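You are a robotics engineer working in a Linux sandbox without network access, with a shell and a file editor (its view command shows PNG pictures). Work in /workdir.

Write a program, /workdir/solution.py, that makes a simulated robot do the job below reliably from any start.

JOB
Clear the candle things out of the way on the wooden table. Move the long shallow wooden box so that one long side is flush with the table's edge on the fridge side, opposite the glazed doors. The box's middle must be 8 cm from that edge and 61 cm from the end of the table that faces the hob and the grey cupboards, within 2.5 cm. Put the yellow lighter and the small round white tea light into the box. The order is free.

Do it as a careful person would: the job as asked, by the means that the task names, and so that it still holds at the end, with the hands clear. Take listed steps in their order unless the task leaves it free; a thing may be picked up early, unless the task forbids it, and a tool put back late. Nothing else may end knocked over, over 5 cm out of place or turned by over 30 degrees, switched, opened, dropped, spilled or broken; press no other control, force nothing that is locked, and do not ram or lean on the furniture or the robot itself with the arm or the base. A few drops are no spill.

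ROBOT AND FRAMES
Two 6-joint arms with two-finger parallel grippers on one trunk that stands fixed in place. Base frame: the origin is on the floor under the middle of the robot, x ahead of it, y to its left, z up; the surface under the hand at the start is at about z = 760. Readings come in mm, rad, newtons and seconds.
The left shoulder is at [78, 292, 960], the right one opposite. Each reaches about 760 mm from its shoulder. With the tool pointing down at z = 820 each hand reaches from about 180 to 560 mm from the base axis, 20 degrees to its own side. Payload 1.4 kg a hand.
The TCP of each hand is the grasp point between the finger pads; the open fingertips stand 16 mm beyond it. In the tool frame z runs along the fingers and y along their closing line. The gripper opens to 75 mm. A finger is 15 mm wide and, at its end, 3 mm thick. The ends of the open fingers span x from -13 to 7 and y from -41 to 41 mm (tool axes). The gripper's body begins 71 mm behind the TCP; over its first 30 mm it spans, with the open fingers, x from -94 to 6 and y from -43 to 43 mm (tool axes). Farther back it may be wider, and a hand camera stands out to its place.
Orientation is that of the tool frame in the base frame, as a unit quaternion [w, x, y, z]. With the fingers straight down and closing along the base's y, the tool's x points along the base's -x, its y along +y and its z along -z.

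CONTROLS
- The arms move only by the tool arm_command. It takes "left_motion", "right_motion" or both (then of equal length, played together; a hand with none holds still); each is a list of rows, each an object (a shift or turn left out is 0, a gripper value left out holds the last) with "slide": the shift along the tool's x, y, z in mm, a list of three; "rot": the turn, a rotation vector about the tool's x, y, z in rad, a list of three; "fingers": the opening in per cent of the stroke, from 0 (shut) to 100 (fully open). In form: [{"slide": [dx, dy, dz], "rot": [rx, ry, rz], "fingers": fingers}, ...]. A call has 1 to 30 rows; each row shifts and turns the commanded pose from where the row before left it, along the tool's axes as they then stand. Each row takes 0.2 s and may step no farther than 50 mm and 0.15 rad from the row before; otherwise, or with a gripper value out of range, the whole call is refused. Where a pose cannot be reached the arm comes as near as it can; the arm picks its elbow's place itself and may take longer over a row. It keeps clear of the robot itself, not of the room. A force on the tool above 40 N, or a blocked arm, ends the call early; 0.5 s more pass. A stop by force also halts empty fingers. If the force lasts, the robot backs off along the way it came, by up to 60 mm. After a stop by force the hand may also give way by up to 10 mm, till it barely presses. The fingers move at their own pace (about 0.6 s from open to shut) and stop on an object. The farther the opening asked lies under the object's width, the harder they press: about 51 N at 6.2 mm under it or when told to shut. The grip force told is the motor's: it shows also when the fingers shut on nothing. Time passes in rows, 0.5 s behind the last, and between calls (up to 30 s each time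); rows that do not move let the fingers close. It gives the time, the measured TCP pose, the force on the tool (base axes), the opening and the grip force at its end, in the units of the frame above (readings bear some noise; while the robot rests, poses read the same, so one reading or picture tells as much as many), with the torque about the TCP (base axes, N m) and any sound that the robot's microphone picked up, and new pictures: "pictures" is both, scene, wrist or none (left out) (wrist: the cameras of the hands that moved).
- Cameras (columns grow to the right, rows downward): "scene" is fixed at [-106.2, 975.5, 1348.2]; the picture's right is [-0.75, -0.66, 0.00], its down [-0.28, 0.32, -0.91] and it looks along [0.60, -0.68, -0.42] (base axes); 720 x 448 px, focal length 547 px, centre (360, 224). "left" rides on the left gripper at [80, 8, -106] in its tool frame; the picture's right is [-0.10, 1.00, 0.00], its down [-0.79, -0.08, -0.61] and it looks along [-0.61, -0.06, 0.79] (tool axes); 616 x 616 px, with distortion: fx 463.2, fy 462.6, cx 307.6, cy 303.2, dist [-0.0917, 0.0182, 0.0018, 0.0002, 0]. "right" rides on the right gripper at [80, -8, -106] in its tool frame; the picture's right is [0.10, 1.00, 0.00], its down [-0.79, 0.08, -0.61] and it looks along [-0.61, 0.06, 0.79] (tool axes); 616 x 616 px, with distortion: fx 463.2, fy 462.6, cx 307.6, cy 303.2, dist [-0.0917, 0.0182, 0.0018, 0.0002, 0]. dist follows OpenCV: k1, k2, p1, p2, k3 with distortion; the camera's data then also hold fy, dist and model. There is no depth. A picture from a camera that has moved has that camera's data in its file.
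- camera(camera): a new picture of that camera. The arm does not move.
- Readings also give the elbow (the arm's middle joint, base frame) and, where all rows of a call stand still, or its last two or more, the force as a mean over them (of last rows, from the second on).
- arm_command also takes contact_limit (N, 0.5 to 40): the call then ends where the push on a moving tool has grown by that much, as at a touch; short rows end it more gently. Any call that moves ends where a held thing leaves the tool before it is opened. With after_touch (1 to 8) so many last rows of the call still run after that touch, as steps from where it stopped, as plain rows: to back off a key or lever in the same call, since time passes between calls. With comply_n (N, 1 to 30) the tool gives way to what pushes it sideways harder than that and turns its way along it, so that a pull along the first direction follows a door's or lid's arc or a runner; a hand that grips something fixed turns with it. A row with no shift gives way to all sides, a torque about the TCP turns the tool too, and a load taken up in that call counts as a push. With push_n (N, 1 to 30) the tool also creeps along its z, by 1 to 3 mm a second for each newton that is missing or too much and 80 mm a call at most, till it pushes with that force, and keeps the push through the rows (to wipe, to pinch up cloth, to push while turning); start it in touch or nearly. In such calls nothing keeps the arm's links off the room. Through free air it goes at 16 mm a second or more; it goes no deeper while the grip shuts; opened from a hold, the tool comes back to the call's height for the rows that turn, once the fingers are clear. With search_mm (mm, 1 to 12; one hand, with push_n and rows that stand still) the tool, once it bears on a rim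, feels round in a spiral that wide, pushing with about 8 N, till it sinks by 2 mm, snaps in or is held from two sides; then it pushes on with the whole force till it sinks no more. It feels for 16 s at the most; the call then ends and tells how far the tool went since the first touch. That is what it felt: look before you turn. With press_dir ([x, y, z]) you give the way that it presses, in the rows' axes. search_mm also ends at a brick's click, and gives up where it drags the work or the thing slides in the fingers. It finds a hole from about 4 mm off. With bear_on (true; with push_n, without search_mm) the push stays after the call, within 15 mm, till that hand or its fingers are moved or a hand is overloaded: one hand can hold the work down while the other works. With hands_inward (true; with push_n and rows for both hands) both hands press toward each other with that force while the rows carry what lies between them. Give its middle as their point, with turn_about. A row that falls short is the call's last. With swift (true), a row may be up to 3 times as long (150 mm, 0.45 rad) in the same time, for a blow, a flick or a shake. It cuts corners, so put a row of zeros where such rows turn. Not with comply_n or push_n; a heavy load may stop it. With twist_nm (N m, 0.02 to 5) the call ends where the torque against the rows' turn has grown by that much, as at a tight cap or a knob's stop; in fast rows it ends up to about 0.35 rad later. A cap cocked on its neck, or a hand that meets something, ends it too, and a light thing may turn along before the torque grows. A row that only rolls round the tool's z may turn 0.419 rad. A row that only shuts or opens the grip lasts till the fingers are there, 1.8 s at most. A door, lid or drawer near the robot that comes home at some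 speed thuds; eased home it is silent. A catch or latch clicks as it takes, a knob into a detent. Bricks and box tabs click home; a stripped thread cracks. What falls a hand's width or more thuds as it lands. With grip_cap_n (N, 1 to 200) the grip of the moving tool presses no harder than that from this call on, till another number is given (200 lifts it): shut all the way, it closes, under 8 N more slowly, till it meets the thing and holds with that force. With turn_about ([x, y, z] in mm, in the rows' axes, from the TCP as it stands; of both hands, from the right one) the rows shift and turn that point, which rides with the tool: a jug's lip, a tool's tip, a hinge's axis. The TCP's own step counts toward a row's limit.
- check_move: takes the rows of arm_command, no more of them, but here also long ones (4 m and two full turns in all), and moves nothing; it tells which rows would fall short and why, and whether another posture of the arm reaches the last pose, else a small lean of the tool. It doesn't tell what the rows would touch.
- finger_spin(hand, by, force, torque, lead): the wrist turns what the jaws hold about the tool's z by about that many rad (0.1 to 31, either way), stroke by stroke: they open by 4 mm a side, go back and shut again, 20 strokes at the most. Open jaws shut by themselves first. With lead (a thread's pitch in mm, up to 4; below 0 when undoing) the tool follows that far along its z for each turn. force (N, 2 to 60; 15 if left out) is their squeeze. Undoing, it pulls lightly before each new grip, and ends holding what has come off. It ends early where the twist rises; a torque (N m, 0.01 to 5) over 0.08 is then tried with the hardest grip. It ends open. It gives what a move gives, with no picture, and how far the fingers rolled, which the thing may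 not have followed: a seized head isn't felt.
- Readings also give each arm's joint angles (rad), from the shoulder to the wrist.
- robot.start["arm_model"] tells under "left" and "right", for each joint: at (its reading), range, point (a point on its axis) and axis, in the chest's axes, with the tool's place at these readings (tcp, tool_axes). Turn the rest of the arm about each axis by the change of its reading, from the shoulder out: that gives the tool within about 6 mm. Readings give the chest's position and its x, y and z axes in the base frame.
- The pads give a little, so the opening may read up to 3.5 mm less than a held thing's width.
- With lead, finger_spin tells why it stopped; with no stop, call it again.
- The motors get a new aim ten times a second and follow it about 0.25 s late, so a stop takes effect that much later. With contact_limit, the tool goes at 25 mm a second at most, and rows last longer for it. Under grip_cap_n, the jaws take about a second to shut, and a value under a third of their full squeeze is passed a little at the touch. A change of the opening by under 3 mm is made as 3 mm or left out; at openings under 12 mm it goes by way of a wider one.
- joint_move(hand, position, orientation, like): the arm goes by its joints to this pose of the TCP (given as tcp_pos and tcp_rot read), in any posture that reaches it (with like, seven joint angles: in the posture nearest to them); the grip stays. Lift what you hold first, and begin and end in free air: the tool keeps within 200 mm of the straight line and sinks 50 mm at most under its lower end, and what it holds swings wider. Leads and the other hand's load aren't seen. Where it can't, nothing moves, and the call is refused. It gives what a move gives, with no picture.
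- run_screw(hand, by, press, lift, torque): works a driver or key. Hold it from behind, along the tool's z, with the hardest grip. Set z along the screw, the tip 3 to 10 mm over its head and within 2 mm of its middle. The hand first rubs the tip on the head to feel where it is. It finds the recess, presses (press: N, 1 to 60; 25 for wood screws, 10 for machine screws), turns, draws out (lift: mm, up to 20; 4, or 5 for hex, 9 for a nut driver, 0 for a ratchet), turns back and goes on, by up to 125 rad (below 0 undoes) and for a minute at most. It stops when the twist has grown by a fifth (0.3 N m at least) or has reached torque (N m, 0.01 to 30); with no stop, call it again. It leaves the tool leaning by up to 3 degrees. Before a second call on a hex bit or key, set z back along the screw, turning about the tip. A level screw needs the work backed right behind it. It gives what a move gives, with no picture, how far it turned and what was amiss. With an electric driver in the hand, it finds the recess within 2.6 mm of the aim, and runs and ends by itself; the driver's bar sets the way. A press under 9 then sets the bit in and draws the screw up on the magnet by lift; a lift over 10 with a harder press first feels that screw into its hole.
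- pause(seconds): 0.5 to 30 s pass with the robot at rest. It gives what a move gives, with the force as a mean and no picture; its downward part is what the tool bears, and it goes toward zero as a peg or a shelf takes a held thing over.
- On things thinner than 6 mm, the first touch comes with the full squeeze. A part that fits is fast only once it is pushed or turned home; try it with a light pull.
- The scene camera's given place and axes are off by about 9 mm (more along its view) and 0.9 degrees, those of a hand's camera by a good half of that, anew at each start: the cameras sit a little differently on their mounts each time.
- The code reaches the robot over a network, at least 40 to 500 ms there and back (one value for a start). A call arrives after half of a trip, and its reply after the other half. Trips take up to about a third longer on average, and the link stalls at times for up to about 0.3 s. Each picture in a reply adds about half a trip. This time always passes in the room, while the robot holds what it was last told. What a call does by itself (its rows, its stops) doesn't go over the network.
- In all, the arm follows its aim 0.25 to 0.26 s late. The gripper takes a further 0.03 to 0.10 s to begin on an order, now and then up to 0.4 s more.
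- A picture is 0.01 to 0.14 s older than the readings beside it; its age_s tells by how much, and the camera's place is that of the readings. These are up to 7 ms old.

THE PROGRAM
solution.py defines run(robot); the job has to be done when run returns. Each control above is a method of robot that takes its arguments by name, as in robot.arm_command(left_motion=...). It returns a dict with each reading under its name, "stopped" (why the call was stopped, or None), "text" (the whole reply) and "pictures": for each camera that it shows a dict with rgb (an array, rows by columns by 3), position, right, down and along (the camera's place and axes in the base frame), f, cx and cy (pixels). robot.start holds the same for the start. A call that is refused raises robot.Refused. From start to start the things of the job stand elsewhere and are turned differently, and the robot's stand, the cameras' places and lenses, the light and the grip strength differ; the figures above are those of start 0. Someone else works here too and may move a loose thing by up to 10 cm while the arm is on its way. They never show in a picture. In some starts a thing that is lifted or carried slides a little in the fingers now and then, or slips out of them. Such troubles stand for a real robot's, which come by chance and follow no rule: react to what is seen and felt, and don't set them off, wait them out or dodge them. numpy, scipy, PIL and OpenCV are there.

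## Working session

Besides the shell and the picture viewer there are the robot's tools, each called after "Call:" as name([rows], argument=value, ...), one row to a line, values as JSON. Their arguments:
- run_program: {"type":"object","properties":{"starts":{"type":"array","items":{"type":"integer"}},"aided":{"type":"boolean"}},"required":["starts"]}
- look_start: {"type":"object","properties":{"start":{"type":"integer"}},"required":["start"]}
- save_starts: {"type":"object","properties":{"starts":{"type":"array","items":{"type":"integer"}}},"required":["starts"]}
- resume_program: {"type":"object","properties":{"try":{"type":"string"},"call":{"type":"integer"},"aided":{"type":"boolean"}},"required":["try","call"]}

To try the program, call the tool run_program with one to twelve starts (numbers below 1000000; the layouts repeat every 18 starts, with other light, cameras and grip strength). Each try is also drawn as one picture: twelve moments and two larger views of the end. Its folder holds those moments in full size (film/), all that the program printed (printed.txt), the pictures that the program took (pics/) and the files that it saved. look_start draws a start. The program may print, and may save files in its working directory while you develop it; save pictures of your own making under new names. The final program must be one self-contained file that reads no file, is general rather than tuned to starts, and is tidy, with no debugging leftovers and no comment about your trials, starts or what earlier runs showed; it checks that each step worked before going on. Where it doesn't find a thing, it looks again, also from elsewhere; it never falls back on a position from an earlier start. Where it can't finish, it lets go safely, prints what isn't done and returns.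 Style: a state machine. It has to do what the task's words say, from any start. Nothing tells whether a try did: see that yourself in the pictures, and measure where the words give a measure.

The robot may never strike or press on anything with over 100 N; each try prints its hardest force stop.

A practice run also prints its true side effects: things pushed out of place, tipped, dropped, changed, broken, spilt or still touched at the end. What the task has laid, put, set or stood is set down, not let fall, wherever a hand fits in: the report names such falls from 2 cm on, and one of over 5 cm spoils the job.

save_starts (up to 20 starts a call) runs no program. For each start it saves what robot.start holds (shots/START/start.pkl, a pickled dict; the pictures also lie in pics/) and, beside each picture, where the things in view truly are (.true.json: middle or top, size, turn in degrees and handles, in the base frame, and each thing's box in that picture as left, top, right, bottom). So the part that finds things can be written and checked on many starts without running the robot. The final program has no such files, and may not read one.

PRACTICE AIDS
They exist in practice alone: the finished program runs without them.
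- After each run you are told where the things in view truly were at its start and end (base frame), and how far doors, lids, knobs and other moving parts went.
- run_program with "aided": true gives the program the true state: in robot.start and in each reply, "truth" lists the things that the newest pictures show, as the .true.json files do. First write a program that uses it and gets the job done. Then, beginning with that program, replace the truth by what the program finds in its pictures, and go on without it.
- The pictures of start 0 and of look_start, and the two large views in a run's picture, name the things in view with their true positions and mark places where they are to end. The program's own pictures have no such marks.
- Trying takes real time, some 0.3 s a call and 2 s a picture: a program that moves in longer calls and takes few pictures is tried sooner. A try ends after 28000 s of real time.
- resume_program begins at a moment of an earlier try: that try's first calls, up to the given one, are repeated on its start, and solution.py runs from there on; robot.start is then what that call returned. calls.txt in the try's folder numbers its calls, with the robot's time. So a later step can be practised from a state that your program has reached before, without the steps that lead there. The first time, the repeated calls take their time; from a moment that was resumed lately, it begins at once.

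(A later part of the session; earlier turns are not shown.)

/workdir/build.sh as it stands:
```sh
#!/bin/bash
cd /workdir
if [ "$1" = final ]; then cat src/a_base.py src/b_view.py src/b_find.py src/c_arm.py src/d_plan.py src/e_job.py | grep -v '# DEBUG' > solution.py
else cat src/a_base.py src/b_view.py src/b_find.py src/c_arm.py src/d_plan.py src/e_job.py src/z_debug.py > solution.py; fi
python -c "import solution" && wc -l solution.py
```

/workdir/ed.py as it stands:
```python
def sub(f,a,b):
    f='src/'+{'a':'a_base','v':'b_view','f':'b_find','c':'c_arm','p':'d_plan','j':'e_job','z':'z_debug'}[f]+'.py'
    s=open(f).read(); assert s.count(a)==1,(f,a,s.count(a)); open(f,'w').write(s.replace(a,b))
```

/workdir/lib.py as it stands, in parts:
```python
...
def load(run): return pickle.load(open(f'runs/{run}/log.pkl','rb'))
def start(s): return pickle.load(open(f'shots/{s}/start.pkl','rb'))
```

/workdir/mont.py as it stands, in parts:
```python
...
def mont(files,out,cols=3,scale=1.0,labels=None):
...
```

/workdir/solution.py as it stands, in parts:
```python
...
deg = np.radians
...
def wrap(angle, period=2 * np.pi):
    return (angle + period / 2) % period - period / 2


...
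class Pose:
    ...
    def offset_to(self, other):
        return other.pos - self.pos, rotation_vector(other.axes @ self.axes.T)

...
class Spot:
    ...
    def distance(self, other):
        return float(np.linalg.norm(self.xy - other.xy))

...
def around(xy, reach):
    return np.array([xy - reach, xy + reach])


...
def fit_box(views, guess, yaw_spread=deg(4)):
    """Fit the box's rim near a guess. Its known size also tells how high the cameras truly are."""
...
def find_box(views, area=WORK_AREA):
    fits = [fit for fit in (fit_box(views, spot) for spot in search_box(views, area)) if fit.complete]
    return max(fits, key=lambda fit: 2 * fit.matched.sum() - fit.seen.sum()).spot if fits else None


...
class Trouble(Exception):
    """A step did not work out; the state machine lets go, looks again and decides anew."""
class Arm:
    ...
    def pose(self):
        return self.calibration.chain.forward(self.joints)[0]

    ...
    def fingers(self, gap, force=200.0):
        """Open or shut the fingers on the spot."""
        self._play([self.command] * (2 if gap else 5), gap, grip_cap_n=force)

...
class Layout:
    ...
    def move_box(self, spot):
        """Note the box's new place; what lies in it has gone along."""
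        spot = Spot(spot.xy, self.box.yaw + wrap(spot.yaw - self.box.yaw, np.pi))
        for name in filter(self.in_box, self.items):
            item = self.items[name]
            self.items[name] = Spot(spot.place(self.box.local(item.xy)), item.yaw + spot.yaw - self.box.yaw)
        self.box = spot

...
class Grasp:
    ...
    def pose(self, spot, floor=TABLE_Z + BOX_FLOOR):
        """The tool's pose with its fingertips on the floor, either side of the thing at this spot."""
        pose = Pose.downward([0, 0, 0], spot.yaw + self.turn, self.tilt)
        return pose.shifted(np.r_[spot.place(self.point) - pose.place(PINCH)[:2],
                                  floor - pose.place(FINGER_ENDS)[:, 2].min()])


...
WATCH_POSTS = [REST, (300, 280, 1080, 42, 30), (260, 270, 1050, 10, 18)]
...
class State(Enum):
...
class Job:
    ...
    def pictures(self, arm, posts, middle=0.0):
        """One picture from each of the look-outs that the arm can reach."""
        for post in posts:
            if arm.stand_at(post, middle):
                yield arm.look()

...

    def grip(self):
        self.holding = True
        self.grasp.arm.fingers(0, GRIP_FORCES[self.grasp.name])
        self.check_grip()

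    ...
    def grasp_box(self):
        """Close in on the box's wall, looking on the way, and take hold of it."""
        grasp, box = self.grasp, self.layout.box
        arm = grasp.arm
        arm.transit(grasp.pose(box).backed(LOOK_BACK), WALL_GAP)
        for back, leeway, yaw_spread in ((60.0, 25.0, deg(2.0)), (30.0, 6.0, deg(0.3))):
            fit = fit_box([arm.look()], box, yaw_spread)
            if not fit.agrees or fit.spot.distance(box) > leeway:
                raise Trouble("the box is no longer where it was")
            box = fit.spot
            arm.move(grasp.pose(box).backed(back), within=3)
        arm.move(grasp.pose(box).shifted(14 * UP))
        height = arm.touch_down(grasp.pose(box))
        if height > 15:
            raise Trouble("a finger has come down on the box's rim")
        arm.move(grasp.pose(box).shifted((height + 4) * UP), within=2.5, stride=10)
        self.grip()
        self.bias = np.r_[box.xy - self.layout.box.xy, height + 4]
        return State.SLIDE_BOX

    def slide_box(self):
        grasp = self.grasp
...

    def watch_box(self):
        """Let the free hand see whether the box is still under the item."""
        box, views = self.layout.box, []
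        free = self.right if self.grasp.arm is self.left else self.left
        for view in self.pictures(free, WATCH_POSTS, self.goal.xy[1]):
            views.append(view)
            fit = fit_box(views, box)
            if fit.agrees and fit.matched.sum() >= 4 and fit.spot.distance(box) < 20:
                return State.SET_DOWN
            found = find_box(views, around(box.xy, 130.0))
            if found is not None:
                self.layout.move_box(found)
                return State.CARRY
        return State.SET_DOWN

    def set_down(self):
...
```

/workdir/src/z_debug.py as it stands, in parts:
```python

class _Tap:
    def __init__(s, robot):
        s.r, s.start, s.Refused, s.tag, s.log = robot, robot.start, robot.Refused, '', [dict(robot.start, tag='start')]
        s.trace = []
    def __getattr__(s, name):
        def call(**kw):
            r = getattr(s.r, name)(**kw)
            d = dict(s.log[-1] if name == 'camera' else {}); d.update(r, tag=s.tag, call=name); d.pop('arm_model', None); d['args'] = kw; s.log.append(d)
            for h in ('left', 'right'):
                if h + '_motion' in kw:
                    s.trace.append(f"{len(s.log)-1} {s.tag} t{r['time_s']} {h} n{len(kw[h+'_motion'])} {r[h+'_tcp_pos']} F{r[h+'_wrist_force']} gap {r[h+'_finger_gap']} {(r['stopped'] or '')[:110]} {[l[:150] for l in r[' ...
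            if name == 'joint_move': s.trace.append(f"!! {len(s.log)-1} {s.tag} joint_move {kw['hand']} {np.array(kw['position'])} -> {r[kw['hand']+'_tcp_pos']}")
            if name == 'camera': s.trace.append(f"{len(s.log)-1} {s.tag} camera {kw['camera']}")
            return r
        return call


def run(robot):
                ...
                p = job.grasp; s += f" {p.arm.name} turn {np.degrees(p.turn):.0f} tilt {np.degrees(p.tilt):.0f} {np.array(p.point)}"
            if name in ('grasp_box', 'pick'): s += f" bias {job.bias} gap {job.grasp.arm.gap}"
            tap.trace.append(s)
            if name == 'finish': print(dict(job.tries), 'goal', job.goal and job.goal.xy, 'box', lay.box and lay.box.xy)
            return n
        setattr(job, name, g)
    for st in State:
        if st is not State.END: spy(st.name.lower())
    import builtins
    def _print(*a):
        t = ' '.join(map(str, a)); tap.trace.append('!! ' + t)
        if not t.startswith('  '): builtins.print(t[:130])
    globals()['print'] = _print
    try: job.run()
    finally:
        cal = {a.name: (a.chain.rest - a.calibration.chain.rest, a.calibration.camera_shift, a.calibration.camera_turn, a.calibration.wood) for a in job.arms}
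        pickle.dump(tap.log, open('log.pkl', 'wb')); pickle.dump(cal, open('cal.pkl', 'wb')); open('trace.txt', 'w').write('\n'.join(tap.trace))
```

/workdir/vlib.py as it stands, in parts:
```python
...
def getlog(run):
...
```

```bash
cd /workdir && cat > t_ev.py <<'E'
import pickle,sys,numpy as np,glob
for run in sys.argv[1:]:
    L=pickle.load(open(f'{run}/log.pkl','rb')); last={}; ev=[]
    for k,r in enumerate(L):
        if r.get('call','camera')!='camera': continue
        for t in r.get('truth',[]):
            if 'centre' in t:
                c=np.array(t['centre']); n=t['name']
                if n in last and np.linalg.norm(c-last[n][0])>2.5 and not(n=='seed box' and any(L[j]['tag']=='slide_box' for j in range(last[n][1],k))) and not (c[2]>last[n][0][2]+2 or last[n][0][2]>780 and n!='seed box'):
                    ev.append(f"{n[:8]} {last[n][1]}-{k}({r['tag']}) {(c-last[n][0]).astype(int).tolist()}")
                last[n]=(c,k)
    tr=[l[3:60] for l in open(f'{run}/trace.txt') if l.startswith('!! ') and l[3].isupper() and 'Done' not in l]
    print(run[5:],ev,[t.strip() for t in tr])
E
python t_ev.py runs/019_* runs/020_*; grep grasp_box runs/020_start11062/trace.txt | head -14 | cut -c1-130
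```

```text
019_start39 [] []
019_start41 ['tea ligh 76-78(pick) [42, -39, 0]', 'tea ligh 78-83(look) [27, -26, 0]'] ['PICK: the tea light is no longer where it was']
019_start42 [] []
019_start43 [] []
019_start44 [] []
019_start45 [] []
019_start46 [] []
019_start47 [] []
019_start48 ['seed box 22-26(grasp_box) [22, -69, 0]'] ['GRASP_BOX: the box is no longer where it was']
019_start49 [] []
019_start50 [] []
019_start51 ['seed box 22-27(grasp_box) [4, 90, 0]'] ['GRASP_BOX: the box is no longer where it was']
020_start10061 ['lighter 131-136(pick) [-65, -61, 0]'] ['PICK: the lighter is no longer where it was']
020_start1052 [] []
020_start11062 ['seed box 22-27(grasp_box) [-95, -27, 0]'] ["GRASP_BOX: a finger has come down on the box's rim"]
020_start12063 [] []
020_start2053 ['seed box 22-25(grasp_box) [52, 6, 0]'] []
020_start3054 [] []
020_start4055 [] []
020_start5056 [] []
020_start6057 ['tea ligh 64-69(pick) [-18, 97, 0]'] ['PICK: the tea light is no longer where it was']
020_start7058 [] []
020_start8059 [] []
020_start9060 ['seed box 22-25(grasp_box) [81, 52, 0]'] ['GRASP_BOX: the box is no longer where it was']
21 grasp_box t31.3 left n13 [503.5, 246.5, 897.8] F[-11.5, 1.8, -1.6] gap 44.5  []
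22 grasp_box camera left
23 grasp_box t32.6 left n3 [513.4, 247.1, 846.8] F[0.1, 0.1, 1.1] gap 44.5  []
24 grasp_box t33.3 left n1 [504.6, 247.2, 831.7] F[8.3, 0.2, 0.0] gap 44.5  []
25 grasp_box t34.1 left n1 [507.1, 246.6, 838.8] F[-2.1, 1.1, -1.8] gap 44.5  []
26 grasp_box t34.8 left n1 [509.2, 246.3, 842.9] F[0.3, 0.2, -1.5] gap 44.5  []
27 grasp_box camera left
28 grasp_box t35.9 left n2 [510.0, 247.1, 819.9] F[5.9, -1.0, 0.7] gap 44.5  []
29 grasp_box t36.6 left n1 [509.4, 247.6, 818.9] F[-5.2, 0.7, 0.7] gap 44.5  []
30 grasp_box t37.4 left n1 [508.5, 248.8, 813.5] F[-4.5, -0.9, 0.8] gap 44.5  []
31 grasp_box t38.2 left n1 [510.7, 248.2, 805.2] F[-8.1, 0.8, 3.3] gap 44.5  []
32 grasp_box t38.9 left n1 [510.6, 247.5, 804.9] F[-4.9, 0.4, 7.0] gap 44.1  []
41 grasp_box t55.8 left n11 [409.5, 219.8, 896.0] F[-6.0, 1.9, -1.4] gap 44.5  []
42 grasp_box camera left
```

```bash
cd /workdir && python - <<'E'
from ed import sub
sub('j','''    def watch_box(self):
        """Let the free hand see whether the box is still under the item."""
        box, views = self.layout.box, []
        free = self.right if self.grasp.arm is self.left else self.left
        for view in self.pictures(free, WATCH_POSTS, self.goal.xy[1]):
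            views.append(view)
            fit = fit_box(views, box)
            if fit.agrees and fit.matched.sum() >= 4 and fit.spot.distance(box) < 20:
                return State.SET_DOWN
            found = find_box(views, around(box.xy, 130.0))
            if found is not None:
                self.layout.move_box(found)
                return State.CARRY
        return State.SET_DOWN
''','''    def watch_box(self):
        """See whether the box is still under the item."""
        found = self.box_elsewhere()
        if found is None:
            return State.SET_DOWN
        self.layout.move_box(found)
        return State.CARRY
''')
sub('j','''    def grip(self):
''','''    def box_elsewhere(self):
        """The box's new place if the free hand sees that it has been moved, else None."""
        box, views = self.layout.box, []
        free = self.right if self.grasp.arm is self.left else self.left
        for view in self.pictures(free, WATCH_POSTS, self.goal.xy[1]):
            views.append(view)
            fit = fit_box(views, box)
            plain = fit.agrees and fit.matched.sum() >= 4
            found = fit.spot if plain else find_box(views, around(box.xy, 130.0))
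            if found is not None:
                moved = found.distance(box) > 20 or abs(wrap(found.yaw - box.yaw, np.pi)) > deg(8)
                print("   watch", len(views), plain, fit.matched, fit.seen, found.xy - box.xy)  # DEBUG
                return found if moved else None
        print("   watch none", fit.matched, fit.seen)  # DEBUG
        return None

    def grip(self):
''')
sub('j','''        self.grip()
        self.bias = np.r_[box.xy - self.layout.box.xy, height + 4]
''','''        self.grip()
        if self.box_elsewhere() is not None:
            raise Trouble("the box has been shifted along its length")
        self.bias = np.r_[box.xy - self.layout.box.xy, height + 4]
''')
s=open('src/z_debug.py').read()
s=s.replace('''    import builtins
''','''    if DROP:
        rng = np.random.default_rng(int(abs(robot.start['left_tcp_pos'][0]) * 10 + robot.start['pictures']['left']['rgb'].sum() % 1000)); done = set()
        for arm in job.arms:
            def glide(poses, arm=arm, plain=arm.glide):
                if tap.tag == 'carry' and job.grasp.name not in done:
                    done.add(job.grasp.name); s = rng.uniform(0.1, 0.95); shift, turn = arm.pose.offset_to(poses[0])
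                    plain([arm.pose.moved(s * shift, s * turn)]); arm.fingers(arm.gap + 12); arm.fingers(0, 20.0)
                    raise Trouble(f"INJECTED drop at {s:.2f} {arm.pose.pos}")
                plain(poses)
            arm.glide = glide
    import builtins
''').replace('class _Tap:','DROP = False\n\n\nclass _Tap:')
open('src/z_debug.py','w').write(s)
E
./build.sh; sed -i 's/^DROP = False/DROP = True/' solution.py; grep -n '^DROP' solution.py
```

```text
1338 solution.py
1279:DROP = True
```

Call:
run_program(starts=[2053,11062,41,47,50,51,4055,10061], aided=true)

```text
start 2053: the program ran to its end; ended at 266 s after 205 calls; force stops 0; side effects: none; picture: runs/021_start2053/film.png
truly, at the start (base frame, mm): seed box middle [438.0, 183.0, 775.0], turned 0.0 degrees; drop-leaf table top [650.0, 330.0, 760.0], turned 0.0 degrees; lighter middle [564.0, -135.0, 769.0], turned 42.0 degrees; tea light middle [566.0, 49.0, 767.0], turned 177.0 degrees; glass table mat middle [600.0, -123.0, 762.0], turned 0.0 degrees
truly, at the end (base frame, mm): seed box middle [333.0, 53.0, 775.0], turned -90.0 degrees; drop-leaf table top [650.0, 330.0, 760.0], turned 0.0 degrees; lighter middle [324.0, -15.0, 772.0], turned 48.0 degrees; tea light middle [327.0, 109.0, 774.0], turned 167.0 degrees; glass table mat middle [600.0, -123.0, 762.0], turned 0.0 degrees
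truly, parts that move: table leaf turns from 0 (shut) to 90 (open) degrees: -0 at the start, -0 to -0 on the way, -0 at the end
CARRY: INJECTED drop at 0.23 [507.1  59.8 822. ]
CARRY: INJECTED drop at 0.40 [460.9 -93.8 820.3]
Done: the box is in its place with both things in it
{'box': 1, 'tea light': 2, 'troubles': 2, 'lighter': 2} goal [329.1  54.8] box [328.6  50.2]

start 11062: the program ran to its end; ended at 411 s after 346 calls; force stops 0; side effects: none; picture: runs/021_start11062/film.png
truly, at the start (base frame, mm): seed box middle [507.0, 326.0, 775.0], turned 0.0 degrees; drop-leaf table top [650.0, 380.0, 760.0], turned 0.0 degrees; lighter middle [564.0, -85.0, 769.0], turned 42.0 degrees; tea light middle [534.0, 86.0, 767.0], turned 143.0 degrees; glass table mat middle [600.0, -73.0, 762.0], turned 0.0 degrees; carved coconut bowl middle [662.0, -2.0, 823.0], turned 0.0 degrees
truly, at the end (base frame, mm): seed box middle [332.0, 100.0, 775.0], turned 90.0 degrees; drop-leaf table top [650.0, 380.0, 760.0], turned 0.0 degrees; lighter middle [309.0, 132.0, 778.0], turned 44.0 degrees; tea light middle [278.0, 143.0, 774.0], turned 118.0 degrees; glass table mat middle [600.0, -73.0, 762.0], turned 0.0 degrees
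truly, parts that move: table leaf turns from 0 (shut) to 90 (open) degrees: -0 at the start, -0 to -0 on the way, -0 at the end
CARRY: INJECTED drop at 0.49 [432.7 118.6 820.1]
CARRY: INJECTED drop at 0.68 [406.5  -1.7 818.9]
PICK: the lighter is no longer where it was
PICK: the lighter is no longer where it was
PICK: the lighter is no longer where it was
Done: the box is in its place with both things in it
{'box': 2, 'tea light': 2, 'troubles': 5, 'lighter': 5, 'set down': 2} goal [332.2 103.4] box [331.6  98.4]

start 41: the program ran to its end; ended at 446 s after 280 calls; force stops 0; side effects: tea light was let fall 3 cm into its place; picture: runs/021_start41/film.png
truly, at the start (base frame, mm): seed box middle [485.0, 237.0, 775.0], turned 0.0 degrees; drop-leaf table top [650.0, 280.0, 760.0], turned 0.0 degrees; lighter middle [564.0, -185.0, 769.0], turned 42.0 degrees; tea light middle [558.0, 47.0, 767.0], turned 77.0 degrees; glass table mat middle [600.0, -173.0, 762.0], turned 0.0 degrees; carved coconut bowl middle [662.0, -102.0, 823.0], turned 0.0 degrees
truly, at the end (base frame, mm): seed box middle [332.0, 11.0, 775.0], turned -90.0 degrees; drop-leaf table top [650.0, 280.0, 760.0], turned 0.0 degrees; lighter middle [327.0, -60.0, 772.0], turned 42.0 degrees; tea light middle [468.0, 66.0, 767.0], turned 135.0 degrees; glass table mat middle [600.0, -173.0, 762.0], turned 0.0 degrees
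GRASP_BOX: the box is no longer where it was
CARRY: INJECTED drop at 0.60 [417.5  57.2 818.9]
PICK: the tea light is no longer where it was
PICK: the tea light is no longer where it was
PICK: the tea light is no longer where it was
PICK: the tea light is no longer where it was
PICK: the tea light is no longer where it was
PICK: the tea light is no longer where it was
PICK: the tea light is no longer where it was
CARRY: INJECTED drop at 0.40 [ 463.2 -140.3  818.9]
Not done: the tea light is not in the box
{'box': 2, 'troubles': 10, 'tea light': 8, 'lighter': 2} goal [333.7   2. ] box [333.9   7.6]

start 47: the program ran to its end; ended at 324 s after 229 calls; force stops 0; side effects: lighter was let fall 3 cm into its place; picture: runs/021_start47/film.png
truly, at the start (base frame, mm): seed box middle [479.0, 143.0, 775.0], turned 0.0 degrees; drop-leaf table top [650.0, 330.0, 760.0], turned 0.0 degrees; lighter middle [564.0, -135.0, 769.0], turned 42.0 degrees; tea light middle [577.0, 30.0, 767.0], turned 104.0 degrees; glass table mat middle [600.0, -123.0, 762.0], turned 0.0 degrees; carved coconut bowl middle [662.0, -52.0, 823.0], turned 0.0 degrees
truly, at the end (base frame, mm): seed box middle [340.0, 56.0, 775.0], turned -90.0 degrees; drop-leaf table top [650.0, 330.0, 760.0], turned 0.0 degrees; lighter middle [453.0, -88.0, 775.0], turned 71.0 degrees; tea light middle [366.0, 93.0, 774.0], turned 94.0 degrees; glass table mat middle [600.0, -123.0, 762.0], turned 0.0 degrees
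truly, parts that move: table leaf turns from 0 (shut) to 90 (open) degrees: -0 at the start, -0 to -0 on the way, -0 at the end
PICK: the tea light is no longer where it was
CARRY: INJECTED drop at 0.76 [410.6  93.1 820. ]
CARRY: INJECTED drop at 0.52 [440.9 -74.  819.2]
PICK: the lighter is no longer where it was
PICK: the lighter is no longer where it was
PICK: the lighter is no longer where it was
PICK: the lighter is no longer where it was
PICK: the lighter is no longer where it was
PICK: the lighter is no longer where it was
PICK: the lighter is no longer where it was
Not done: the lighter is not in the box
{'box': 1, 'tea light': 2, 'troubles': 10, 'lighter': 8} goal [332.6  52. ] box [339.7  52.3]

start 50: the program ran to its end; ended at 290 s after 209 calls; force stops 0; side effects: none; picture: runs/021_start50/film.png
truly, at the start (base frame, mm): seed box middle [391.0, 260.0, 775.0], turned 0.0 degrees; drop-leaf table top [650.0, 380.0, 760.0], turned 0.0 degrees; lighter middle [564.0, -85.0, 769.0], turned 42.0 degrees; tea light middle [615.0, 154.0, 767.0], turned -177.0 degrees; glass table mat middle [600.0, -73.0, 762.0], turned 0.0 degrees; carved coconut bowl middle [662.0, -2.0, 823.0], turned 0.0 degrees; jade plant middle [690.0, -125.0, 854.0], turned 0.0 degrees
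truly, at the end (base frame, mm): seed box middle [326.0, 95.0, 775.0], turned 90.0 degrees; drop-leaf table top [650.0, 380.0, 760.0], turned 0.0 degrees; lighter middle [431.0, -16.0, 765.0], turned 95.0 degrees; tea light middle [335.0, 147.0, 774.0], turned 168.0 degrees
truly, parts that move: table leaf turns from 0 (shut) to 90 (open) degrees: -0 at the start, -0 to -0 on the way, -0 at the end
CARRY: INJECTED drop at 0.20 [554.8 151.  818.4]
CARRY: INJECTED drop at 0.66 [410.8 -10.4 817.2]
Not done: the lighter is not in the box
{'box': 2, 'tea light': 2, 'troubles': 2, 'lighter': 1} goal [335.6  96.8] box [333.8  92.5]

start 51: the program ran to its end; ended at 230 s after 181 calls; force stops 0; side effects: lighter was let fall 3 cm into its place; tea light was let fall 2 cm into its place; picture: runs/021_start51/film.png
truly, at the start (base frame, mm): seed box middle [523.0, 121.0, 775.0], turned 0.0 degrees; drop-leaf table top [650.0, 280.0, 760.0], turned 0.0 degrees; lighter middle [564.0, -185.0, 769.0], turned 42.0 degrees; tea light middle [490.0, -22.0, 767.0], turned -29.0 degrees; glass table mat middle [600.0, -173.0, 762.0], turned 0.0 degrees; carved coconut bowl middle [662.0, -102.0, 823.0], turned 0.0 degrees
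truly, at the end (base frame, mm): seed box middle [338.0, 3.0, 775.0], turned -89.0 degrees; drop-leaf table top [650.0, 280.0, 760.0], turned 0.0 degrees; lighter middle [346.0, 7.0, 772.0], turned 82.0 degrees; tea light middle [375.0, -51.0, 774.0], turned -24.0 degrees; glass table mat middle [600.0, -173.0, 762.0], turned 0.0 degrees
truly, parts that move: table leaf turns from 0 (shut) to 90 (open) degrees: -0 at the start, -0 to -0 on the way, -0 at the end
GRASP_BOX: the box is no longer where it was
GRASP_BOX: the box is no longer where it was
CARRY: INJECTED drop at 0.72 [379.7 -50.1 818.5]
CARRY: INJECTED drop at 0.93 [333.8  14.7 819.1]
Done: the box is in its place with both things in it
{'box': 3, 'troubles': 4, 'tea light': 1, 'lighter': 1} goal [330.9   7.2] box [335.   -2.1]

start 4055: the program ran to its end; ended at 296 s after 175 calls; force stops 0; side effects: tea light was let fall 3 cm into its place; picture: runs/021_start4055/film.png
truly, at the start (base frame, mm): seed box middle [485.0, 237.0, 775.0], turned 0.0 degrees; drop-leaf table top [650.0, 280.0, 760.0], turned 0.0 degrees; lighter middle [564.0, -185.0, 769.0], turned 42.0 degrees; tea light middle [558.0, 47.0, 767.0], turned 77.0 degrees; glass table mat middle [600.0, -173.0, 762.0], turned 0.0 degrees; carved coconut bowl middle [662.0, -102.0, 823.0], turned 0.0 degrees; jade plant middle [690.0, -225.0, 854.0], turned 0.0 degrees
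truly, at the end (base frame, mm): seed box middle [332.0, 13.0, 775.0], turned -90.0 degrees; drop-leaf table top [650.0, 280.0, 760.0], turned 0.0 degrees; lighter middle [330.0, -58.0, 772.0], turned 42.0 degrees; tea light middle [364.0, 69.0, 774.0], turned 65.0 degrees; glass table mat middle [600.0, -173.0, 762.0], turned 0.0 degrees
truly, parts that move: table leaf turns from 0 (shut) to 90 (open) degrees: -0 at the start, -0 to -0 on the way, -0 at the end
CARRY: INJECTED drop at 0.85 [366.3  63.4 821.7]
CARRY: INJECTED drop at 0.25 [ 512.6 -146.8  821.3]
Done: the box is in its place with both things in it
{'box': 1, 'tea light': 1, 'troubles': 2, 'lighter': 2} goal [336.9   2.3] box [338.6   8.7]

start 10061: the program ran to its end; ended at 463 s after 273 calls; force stops 0; side effects: none; picture: runs/021_start10061/film.png
truly, at the start (base frame, mm): seed box middle [509.0, 266.0, 775.0], turned 0.0 degrees; drop-leaf table top [650.0, 380.0, 760.0], turned 0.0 degrees; lighter middle [564.0, -85.0, 769.0], turned 42.0 degrees; tea light middle [646.0, 93.0, 767.0], turned -179.0 degrees; glass table mat middle [600.0, -73.0, 762.0], turned 0.0 degrees; carved coconut bowl middle [662.0, -2.0, 823.0], turned 0.0 degrees; jade plant middle [690.0, -125.0, 854.0], turned 0.0 degrees
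truly, at the end (base frame, mm): seed box middle [334.0, 102.0, 775.0], turned -90.0 degrees; drop-leaf table top [650.0, 380.0, 760.0], turned 0.0 degrees; lighter middle [323.0, 24.0, 772.0], turned 51.0 degrees; tea light middle [337.0, 155.0, 774.0], turned -173.0 degrees; glass table mat middle [600.0, -73.0, 762.0], turned 0.0 degrees
truly, parts that move: table leaf turns from 0 (shut) to 90 (open) degrees: -0 at the start, -0 to -0 on the way, -0 at the end
CARRY: INJECTED drop at 0.59 [470.4 136.2 822.7]
CARRY: INJECTED drop at 0.47 [459.7 -25.1 820.8]
CARRY: stopped in row 1 (right hand): the held thing left the tool; the commanded pose is now the measured one
PICK: the lighter is no longer where it was
PICK: the lighter is no longer where it was
Done: the box is in its place with both things in it
{'box': 1, 'tea light': 2, 'troubles': 5, 'lighter': 5} goal [333.7 100.1] box [337.   98.9]
```

```bash
cd /workdir && for s in 11062 41 47 50 10061; do echo "--- $s"; grep -E '^(==|!!)' runs/021_start$s/trace.txt | sed -n '/INJECTED/,$p' | grep -vE 'recover->|joint_move' | cut -c1-150 | head -32; done; echo; grep -h 'watch ' runs/021_*/trace.txt | cut -c1-120 | head -40
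```

```text
--- 11062
!! CARRY: INJECTED drop at 0.49 [432.7 118.6 820.1]
== look->DECIDE call 99 box [332.9 103.6  90.1] lig [ 575.4  -82.1 -139.3] tea [436.5 125.    0. ]
== decide->PICK call 100 left turn -5 tilt 0 [0. 0.]
!!    down 0.2 0.9 0.7
== pick->CARRY call 117 bias [0.  0.  0.2] gap 36.7
== carry->WATCH_BOX call 123
!!    watch 1 True [1 0 0 0 1 1 1 1 0 1 1 1] [1 0 0 0 1 1 1 1 1 1 1 1] [7.2 2.3]
== watch_box->SET_DOWN call 124 box [332.9 103.6  90.1] lig [ 575.4  -82.1 -139.3] tea [436.5 125.    0. ]
== set_down->LOOK call 136
== look->DECIDE call 138 box [332.8 103.4  90.1] tea [334.5 161.    0. ] lig [ 575.3  -82.5 -140. ]
== decide->PICK call 139 right turn -180 tilt 42 [6. 0.]
!!    down 2.2 -9.1 1.5
== pick->CARRY call 155 bias [0.  0.  2.2] gap 21.4
!! CARRY: INJECTED drop at 0.68 [406.5  -1.7 818.9]
== look->DECIDE call 177 box [332.9 103.5  90.1] tea [334.5 161.    0. ] lig [433.4 -11.5  63.9]
== decide->PICK call 178 right turn 0 tilt 36 [-20.   0.]
!! PICK: the lighter is no longer where it was
== look->DECIDE call 185 box [333.  103.6  90.1] tea [334.5 161.    0. ] lig [433.4 -11.6  63.9]
== decide->PICK call 186 right turn 0 tilt 24 [-20.   0.]
!! PICK: the lighter is no longer where it was
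== look->DECIDE call 193 box [333.2 103.9  90.2] tea [334.5 161.    0. ] lig [433.9 -11.2  64.8]
== decide->PICK call 194 right turn 0 tilt 12 [-20.   0.]
!! PICK: the lighter is no longer where it was
== look->DECIDE call 201 box [332.8 103.5  90.1] tea [333. 161.   0.] lig [432.9 -11.6  63.2]
== decide->PICK call 202 left turn 0 tilt 0 [-20.   0.]
!!    down 8.2 -4.4 1.4
== pick->CARRY call 218 bias [0.  0.  8.2] gap 18.7
== carry->WATCH_BOX call 230
!!    watch 1 True [0 0 0 0 1 1 1 1 1 1 1 1] [1 0 1 1 1 1 1 1 1 1 1 1] [ -1.4 -11.6]
== watch_box->SET_DOWN call 231 box [332.8 103.5  90.1] tea [333. 161.   0.] lig [432.9 -11.6  63.2]
== set_down->CARRY call 237
== carry->WATCH_BOX call 242
--- 41
!! CARRY: INJECTED drop at 0.60 [417.5  57.2 818.9]
== look->DECIDE call 115 box [333.9   7.4  90.2] lig [ 579.6 -181.  -138. ] tea [468.   69.5   0. ]
== decide->PICK call 116 left turn -29 tilt 6 [0. 0.]
!! PICK: the tea light is no longer where it was
== look->DECIDE call 127 box [334.1   7.8  90.2] lig [ 580.3 -180.1 -139.2] tea [468.   69.5   0. ]
== decide->PICK call 128 left turn -9 tilt 6 [0. 0.]
!! PICK: the tea light is no longer where it was
== look->DECIDE call 139 box [334.    7.7  90.3] lig [ 579.6 -181.1 -138.3] tea [468.   69.5   0. ]
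== decide->PICK call 140 left turn 11 tilt 6 [0. 0.]
!! PICK: the tea light is no longer where it was
== look->DECIDE call 151 box [333.4   7.5  90.2] lig [ 577.  -185.2   46.1] tea [466.5  69.5   0. ]
== decide->PICK call 152 left turn 40 tilt 3 [0. 0.]
!! PICK: the tea light is no longer where it was
== look->DECIDE call 164 box [333.7   7.5  90.2] lig [ 578.8 -181.4 -139.1] tea [468.   69.5   0. ]
== decide->PICK call 165 left turn -19 tilt 15 [0. 0.]
!! PICK: the tea light is no longer where it was
== look->DECIDE call 176 box [333.9   7.7  90.2] lig [ 579.6 -181.1 -137.7] tea [468.   69.5   0. ]
== decide->PICK call 177 left turn 1 tilt 15 [0. 0.]
!! PICK: the tea light is no longer where it was
== look->DECIDE call 188 box [334.    7.7  90.3] lig [ 577.1 -185.6   45.3] tea [468.  71.   0.]
== decide->PICK call 189 left turn 31 tilt 12 [0. 0.]
!! PICK: the tea light is no longer where it was
== look->DECIDE call 200 box [333.6   7.8  90.2] lig [ 578.6 -181.1 -139. ] tea [468.   69.5   0. ]
== decide->PICK call 201 right turn -180 tilt 42 [20.  0.]
!!    down 0.8 -3.6 1.3
== pick->CARRY call 214 bias [0.  0.  0.8] gap 21.2
!! CARRY: INJECTED drop at 0.40 [ 463.2 -140.3  818.9]
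== look->DECIDE call 233 box [333.8   7.7  90.2] lig [ 474.  -135.5   52.2] tea [466.5  71.    0. ]
== decide->PICK call 234 right turn 0 tilt 3 [-6.  0.]
!!    down 0.1 -1.0 0.3
== pick->CARRY call 253 bias [0.  0.  0.1] gap 21.4
== carry->WATCH_BOX call 261
--- 47
!! CARRY: INJECTED drop at 0.76 [410.6  93.1 820. ]
== look->DECIDE call 137 box [339.6  52.1  90.2] tea [366.   90.5   0. ] lig [ 573.1 -133.1 -137.5]
== decide->PICK call 138 right turn -180 tilt 42 [13.  0.]
!!    down 1.4 -6.9 1.0
== pick->CARRY call 153 bias [0.  0.  1.4] gap 21.1
!! CARRY: INJECTED drop at 0.52 [440.9 -74.  819.2]
== look->DECIDE call 168 box [340.   52.1  90.3] tea [366.   90.5   0. ] lig [460.8 -87.9  70.9]
== decide->PICK call 169 right turn 0 tilt 3 [-6.  0.]
!! PICK: the lighter is no longer where it was
== look->DECIDE call 177 box [340.   52.5  90.3] tea [366.   90.5   0. ] lig [460.3 -87.7  70. ]
== decide->PICK call 178 left turn -180 tilt 42 [20.  0.]
!! PICK: the lighter is no longer where it was
== look->DECIDE call 186 box [340.2  52.4  90.3] tea [366.   90.5   0. ] lig [460.6 -87.5  70.4]
== decide->PICK call 187 right turn 0 tilt 15 [-6.  0.]
!! PICK: the lighter is no longer where it was
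== look->DECIDE call 194 box [340.3  52.3  90.3] tea [366.   90.5   0. ] lig [460.4 -88.3  70. ]
== decide->PICK call 195 right turn -12 tilt 3 [-6.  0.]
!! PICK: the lighter is no longer where it was
== look->DECIDE call 203 box [340.   52.4  90.3] tea [366.   90.5   0. ] lig [460.3 -87.7  70.2]
== decide->PICK call 204 right turn 0 tilt 3 [-6.  0.]
!! PICK: the lighter is no longer where it was
== look->DECIDE call 212 box [339.9  52.2  90.2] tea [366.   90.5   0. ] lig [460.6 -88.8  70.6]
== decide->PICK call 213 left turn -180 tilt 42 [20.  0.]
!! PICK: the lighter is no longer where it was
== look->DECIDE call 221 box [340.4  52.7  90.3] tea [367.5  90.5   0. ] lig [461.3 -87.6  70. ]
== decide->PICK call 222 left turn -168 tilt 36 [20.  0.]
!! PICK: the lighter is no longer where it was
== look->DECIDE call 229 box [339.7  52.3  90.3] tea [366.   90.5   0. ] lig [460.1 -88.1  71.3]
== decide->FINISH call 229
!! Not done: the lighter is not in the box
== finish->END call 229
!! {'box': 1, 'tea light': 2, 'troubles': 10, 'lighter': 8} goal [332.6  52. ] box [339.7  52.3]
--- 50
!! CARRY: INJECTED drop at 0.20 [554.8 151.  818.4]
== look->DECIDE call 128 box [334.1  92.2  90.5] lig [ 568.7  -75.7 -138.8] tea [556.5 153.5   0. ]
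== decide->PICK call 129 left turn -16 tilt 12 [0. 0.]
!!    down -1.8 2.0 1.3
== pick->CARRY call 145 bias [-0.  -0.  -1.8] gap 36.7
== carry->WATCH_BOX call 155
!!    watch 1 True [1 0 1 1 1 1 1 1 0 1 1 1] [1 0 1 1 1 1 1 1 1 1 1 1] [-1.   3.9]
== watch_box->SET_DOWN call 156 box [334.1  92.2  90.5] lig [ 568.7  -75.7 -138.8] tea [556.5 153.5   0. ]
== set_down->LOOK call 168
== look->DECIDE call 170 box [333.9  92.3  90.5] tea [339. 146.   0.] lig [ 568.3  -75.  -138.7]
== decide->PICK call 171 right turn -180 tilt 30 [6. 0.]
!!    down -0.4 -3.3 1.1
== pick->CARRY call 184 bias [-0.  -0.  -0.4] gap 21.4
!! CARRY: INJECTED drop at 0.66 [410.8 -10.4 817.2]
== look->DECIDE call 208 box [333.8  92.5  90.3] tea [339. 146.   0.] lig [432.4  -4.6  93.4]
== decide->FINISH call 209
!! Not done: the lighter is not in the box
== finish->END call 209
!! {'box': 2, 'tea light': 2, 'troubles': 2, 'lighter': 1} goal [335.6  96.8] box [333.8  92.5]
--- 10061
!! CARRY: INJECTED drop at 0.59 [470.4 136.2 822.7]
== look->DECIDE call 120 box [337.3  99.   89.9] lig [ 572.4  -77.3 -138.7] tea [475.5 134.    0. ]
== decide->PICK call 121 left turn -22 tilt 3 [0. 0.]
!!    down 0.6 -0.4 0.7
== pick->CARRY call 140 bias [0.  0.  0.6] gap 36.8
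== carry->WATCH_BOX call 147
!!    watch 1 True [1 0 0 0 1 1 1 1 0 1 1 1] [1 0 0 1 1 1 1 1 1 1 1 1] [7.2 4.9]
== watch_box->SET_DOWN call 148 box [337.3  99.   89.9] lig [ 572.4  -77.3 -138.7] tea [475.5 134.    0. ]
== set_down->LOOK call 160
== look->DECIDE call 162 box [337.3  99.   89.9] lig [ 572.7  -77.3 -139.4] tea [340.5 155.    0. ]
== decide->PICK call 163 right turn -180 tilt 36 [6. 0.]
!!    down 1.4 -4.8 1.2
== pick->CARRY call 175 bias [0.  0.  1.4] gap 21.0
!! CARRY: INJECTED drop at 0.47 [459.7 -25.1 820.8]
== look->DECIDE call 191 box [337.   99.1  89.9] lig [453.5 -37.6  51.7] tea [339. 155.   0.]
== decide->PICK call 192 right turn 0 tilt 3 [-6.  0.]
!!    down 0.2 -0.3 1.2
== pick->CARRY call 209 bias [0.  0.  0.2] gap 21.5
!! CARRY: stopped in row 1 (right hand): the held thing left the tool; the commanded pose is now the measured one
== look->DECIDE call 219 box [337.2  99.3  89.9] lig [450.3 -40.3  54.6] tea [339. 155.   0.]
== decide->PICK call 220 left turn -168 tilt 30 [20.  0.]
!! PICK: the lighter is no longer where it was
== look->DECIDE call 228 box [337.4  99.4  89.9] lig [450.6 -40.5  53.8] tea [339. 155.   0.]
== decide->PICK call 229 left turn -168 tilt 42 [20.  0.]
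!! PICK: the lighter is no longer where it was
== look->DECIDE call 237 box [337.3  99.   89.9] lig [450.9 -40.2  54.1] tea [339. 155.   0.]
== decide->PICK call 238 right turn 0 tilt 15 [-6.  0.]
!!    down 0.7 -3.3 0.9
== pick->CARRY call 251 bias [0.  0.  0.7] gap 21.5
== carry->WATCH_BOX call 258
!!    watch 1 True [1 1 1 1 1 1 1 1 1 1 1 0] [1 1 1 1 1 1 1 1 1 1 1 1] [1.3 4.6]
== watch_box->SET_DOWN call 259 box [337.3  99.   89.9] lig [450.9 -40.2  54.1] tea [339. 155.   0.]

!!    watch 1 True [1 0 0 0 0 0 0 1 0 0 1 1] [1 0 0 0 0 0 0 1 0 0 1 1] [4.9 1. ]
!!    watch 1 True [1 0 0 0 1 1 1 1 0 1 1 1] [1 0 0 1 1 1 1 1 1 1 1 1] [7.2 4.9]
!!    watch 1 True [1 1 1 1 1 1 1 1 1 1 1 0] [1 1 1 1 1 1 1 1 1 1 1 1] [1.3 4.6]
!!    watch 1 True [1 0 0 0 0 0 0 1 0 0 1 1] [1 0 0 0 0 0 0 1 0 0 1 1] [ 3.7 -4.2]
!!    watch 1 True [1 0 0 0 1 1 1 1 0 1 1 1] [1 0 0 0 1 1 1 1 1 1 1 1] [7.2 2.3]
!!    watch 1 True [0 0 0 0 1 1 1 1 1 1 1 1] [1 0 1 1 1 1 1 1 1 1 1 1] [ -1.4 -11.6]
!!    watch 2 False [0 1 0 0 1 2 2 1 1 1 1 2] [2 1 2 2 1 2 2 1 2 2 1 2] [127.4 -15.1]
!!    watch 1 True [0 0 0 1 1 1 1 1 1 1 1 1] [0 0 0 1 1 1 1 1 1 1 1 1] [-2.3  0.8]
!!    watch 1 True [0 0 0 1 1 1 1 1 1 1 1 1] [0 0 0 1 1 1 1 1 1 1 1 1] [-2.5  1.5]
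!!    watch 1 True [0 0 0 1 1 1 0 1 1 1 1 1] [0 0 0 1 1 1 1 1 1 1 1 1] [ 4.1 -1.1]
!!    watch 1 True [1 1 0 0 0 0 1 1 0 0 1 1] [1 1 0 0 0 1 1 1 0 0 1 1] [ 4.8 -6.5]
!!    watch 1 True [1 1 1 1 1 1 1 1 0 1 1 1] [1 1 1 1 1 1 1 1 1 1 1 1] [ 6.8 -2.5]
!!    watch 1 True [1 1 1 1 1 1 1 1 1 1 0 0] [1 1 1 1 1 1 1 1 1 1 1 1] [0.6 6.6]
!!    watch 1 True [1 1 0 0 0 0 1 1 0 0 1 1] [1 1 0 0 0 0 1 1 0 0 1 1] [-3.8 -3.1]
!!    watch 1 True [1 1 1 1 1 1 1 1 1 1 1 0] [1 1 1 1 1 1 1 1 1 1 1 1] [0.1 1.8]
!!    watch 1 True [1 1 0 0 0 0 1 1 0 0 1 1] [1 1 0 0 0 0 1 1 0 0 1 1] [ 2.1 -1.4]
!!    watch 1 True [0 1 0 1 1 1 1 1 1 1 1 0] [1 1 0 1 1 1 1 1 1 1 1 1] [1.  3.3]
!!    watch 1 True [1 0 0 0 0 0 1 1 0 0 1 1] [1 0 0 0 0 0 1 1 0 0 1 1] [ 3.4 -2.6]
!!    watch 1 True [1 1 0 0 0 0 1 1 0 0 1 1] [1 1 1 0 0 1 1 1 0 0 1 1] [-1.6  0.3]
!!    watch 1 True [1 0 0 1 1 1 1 1 1 1 1 1] [1 0 1 1 1 1 1 1 1 1 1 1] [-2.7  2.8]
!!    watch 1 True [1 0 1 1 1 1 1 1 0 1 1 1] [1 0 1 1 1 1 1 1 1 1 1 1] [-1.   3.9]
!!    watch 2 True [1 1 0 0 0 0 1 2 0 0 2 2] [1 1 0 0 0 1 1 2 0 0 2 2] [ 5.3 -0.9]
```

```bash
cd /workdir && grep -E '^(==|!!)' runs/021_start11062/trace.txt | sed -n '/call 230/,$p' | cut -c1-150; python t_ev.py runs/021_start11062 | cut -c1-700; grep -E 'camera' runs/021_start41/trace.txt | grep pick | head -6 | tr '\n' ';'; grep -E 'camera' runs/021_start47/trace.txt | grep pick | tr '\n' ';';  grep -E 'camera' runs/021_start11062/trace.txt | grep pick | tr '\n' ';'; grep -E 'camera' runs/021_start10061/trace.txt | grep pick | tr '\n' ';'; sed -n '/^20[5-9] /p;/^21[0-2] /p' runs/021_start10061/trace.txt | cut -c1-150
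```

```text
== carry->WATCH_BOX call 230
!!    watch 1 True [0 0 0 0 1 1 1 1 1 1 1 1] [1 0 1 1 1 1 1 1 1 1 1 1] [ -1.4 -11.6]
== watch_box->SET_DOWN call 231 box [332.8 103.5  90.1] tea [333. 161.   0.] lig [432.9 -11.6  63.2]
== set_down->CARRY call 237
== carry->WATCH_BOX call 242
!!    watch 2 False [0 1 0 0 1 2 2 1 1 1 1 2] [2 1 2 2 1 2 2 1 2 2 1 2] [127.4 -15.1]
== watch_box->CARRY call 245 box [460.2  88.4 154.2] tea [408.6 113.7  64.1] lig [432.9 -11.6  63.2]
== carry->WATCH_BOX call 252
!!    watch 1 True [0 0 0 1 1 1 1 1 1 1 1 1] [0 0 0 1 1 1 1 1 1 1 1 1] [-2.3  0.8]
== watch_box->SET_DOWN call 254 box [460.2  88.4 154.2] tea [408.6 113.7  64.1] lig [432.9 -11.6  63.2]
== set_down->CARRY call 257
== carry->WATCH_BOX call 267
!!    watch 1 True [0 0 0 1 1 1 1 1 1 1 1 1] [0 0 0 1 1 1 1 1 1 1 1 1] [-2.5  1.5]
== watch_box->SET_DOWN call 268 box [460.2  88.4 154.2] tea [408.6 113.7  64.1] lig [432.9 -11.6  63.2]
!! 280 set_down joint_move left [509.5 160.3 925.4] -> [508.8, 160.3, 922.4]
== set_down->LOOK call 280
== look->DECIDE call 286 box [452.3  87.2 153.9] tea [519.  114.5   0. ] lig [505.   79.7 109.3]
== decide->GRASP_BOX call 287 left turn 180 tilt 0 [ 0. 76.]
!!    watch 1 True [0 0 0 1 1 1 0 1 1 1 1 1] [0 0 0 1 1 1 1 1 1 1 1 1] [ 4.1 -1.1]
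== grasp_box->SLIDE_BOX call 304 bias [-3.  -4.1  9.9] gap 6.6
== slide_box->LOOK call 336
== look->DECIDE call 346 box [331.6  98.4  89.9] lig [319.8 138.   48.6] tea [279. 143.   0.]
== decide->FINISH call 346
!! Done: the box is in its place with both things in it
== finish->END call 346
!! {'box': 2, 'tea light': 2, 'troubles': 5, 'lighter': 5, 'set down': 2} goal [332.2 103.4] box [331.6  98.4]
021_start11062 ['tea ligh 81-97(look) [-97, 33, 0]', 'seed box 231-243(watch_box) [5, -16, -7]', 'tea ligh 231-243(watch_box) [11, -24, -1]', 'tea ligh 268-282(look) [5, -2, 0]', 'tea ligh 304-338(look) [-235, 28, -4]'] ['CARRY: INJECTED drop at 0.49 [432.7 118.6 820.1]', 'CARRY: INJECTED drop at 0.68 [406.5  -1.7 818.9]', 'PICK: the lighter is no longer where it was', 'PICK: the lighter is no longer where it was', 'PICK: the lighter is no longer where it was']
85 pick camera left;87 pick camera left;95 pick camera left;118 pick camera left;130 pick camera left;142 pick camera left;74 pick camera left;79 pick camera left;89 pick camera left;92 pick camera left;99 pick camera left;116 pick camera left;140 pick camera right;143 pick camera right;152 pick camera right;171 pick camera right;180 pick camera left;189 pick camera right;197 pick camera right;206 pick camera right;215 pick camera left;224 pick camera left;68 pick camera left;72 pick camera left;81 pick camera left;102 pick camera left;107 pick camera left;116 pick camera left;141 pick camera right;146 pick camera right;154 pick camera right;180 pick camera right;188 pick camera right;196 pick camera right;204 pick camera left;207 pick camera left;217 pick camera left;69 pick camera left;73 pick camera left;84 pick camera left;102 pick camera left;123 pick camera left;128 pick camera left;139 pick camera left;165 pick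 camera right;167 pick camera right;174 pick camera right;194 pick camera right;198 pick camera right;208 pick camera right;222 pick camera left;231 pick camera left;240 pick camera right;242 pick camera right;250 pick camera right;205 pick t334.9 right n1 [447.3, -31.6, 783.2] F[0.5, -0.5, 1.6] gap 50.2  []
206 pick t336.1 right n1 [447.8, -32.1, 782.7] F[-0.6, 0.5, 2.2] gap 50.2  []
207 pick t337.5 right n1 [447.9, -31.5, 782.0] F[5.9, 4.2, 6.1] gap 50.2  []
208 pick camera right
209 pick t342.2 right n5 [448.2, -33.9, 782.1] F[0.6, 1.4, 5.7] gap 21.5  []
210 carry t344.3 right n5 [442.2, -36.6, 795.9] F[0.6, 0.6, -2.6] gap 22.0  []
211 carry t345.5 right n3 [443.4, -34.1, 800.3] F[-5.2, -3.3, 0.4] gap 0.0 stopped in row 1 (right hand): the held thing left the tool; the commanded 
212 recover t346.8 right n1 [443.5, -34.5, 800.4] F[-2.8, -0.8, 0.4] gap 0.0  []
```

```bash
cd /workdir && cat > t_m.py <<'E'
from vlib import *
ims=[]
for a in sys.argv[1:]:
    run,ks=a.split(':'); D=getlog(run)
    for k in map(int,ks.split(',')):
        v=[v for v in D['V'] if v['k']==k][0]; im=np.ascontiguousarray(v['p']['rgb'][:470,:,::-1]).copy()
        im=cv2.resize(im,None,fx=0.68,fy=0.68,interpolation=cv2.INTER_AREA); cv2.putText(im,f'{run[9:]} {k}',(3,14),0,0.5,(0,0,255),1); ims.append(im)
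mont(ims,'x.png',3)
E
python t_m.py 021_start41:118,130 021_start47:171,180,189 021_start11062:180,196,207,217 021_start10061:208,222,240
```

```text
(no output)
```

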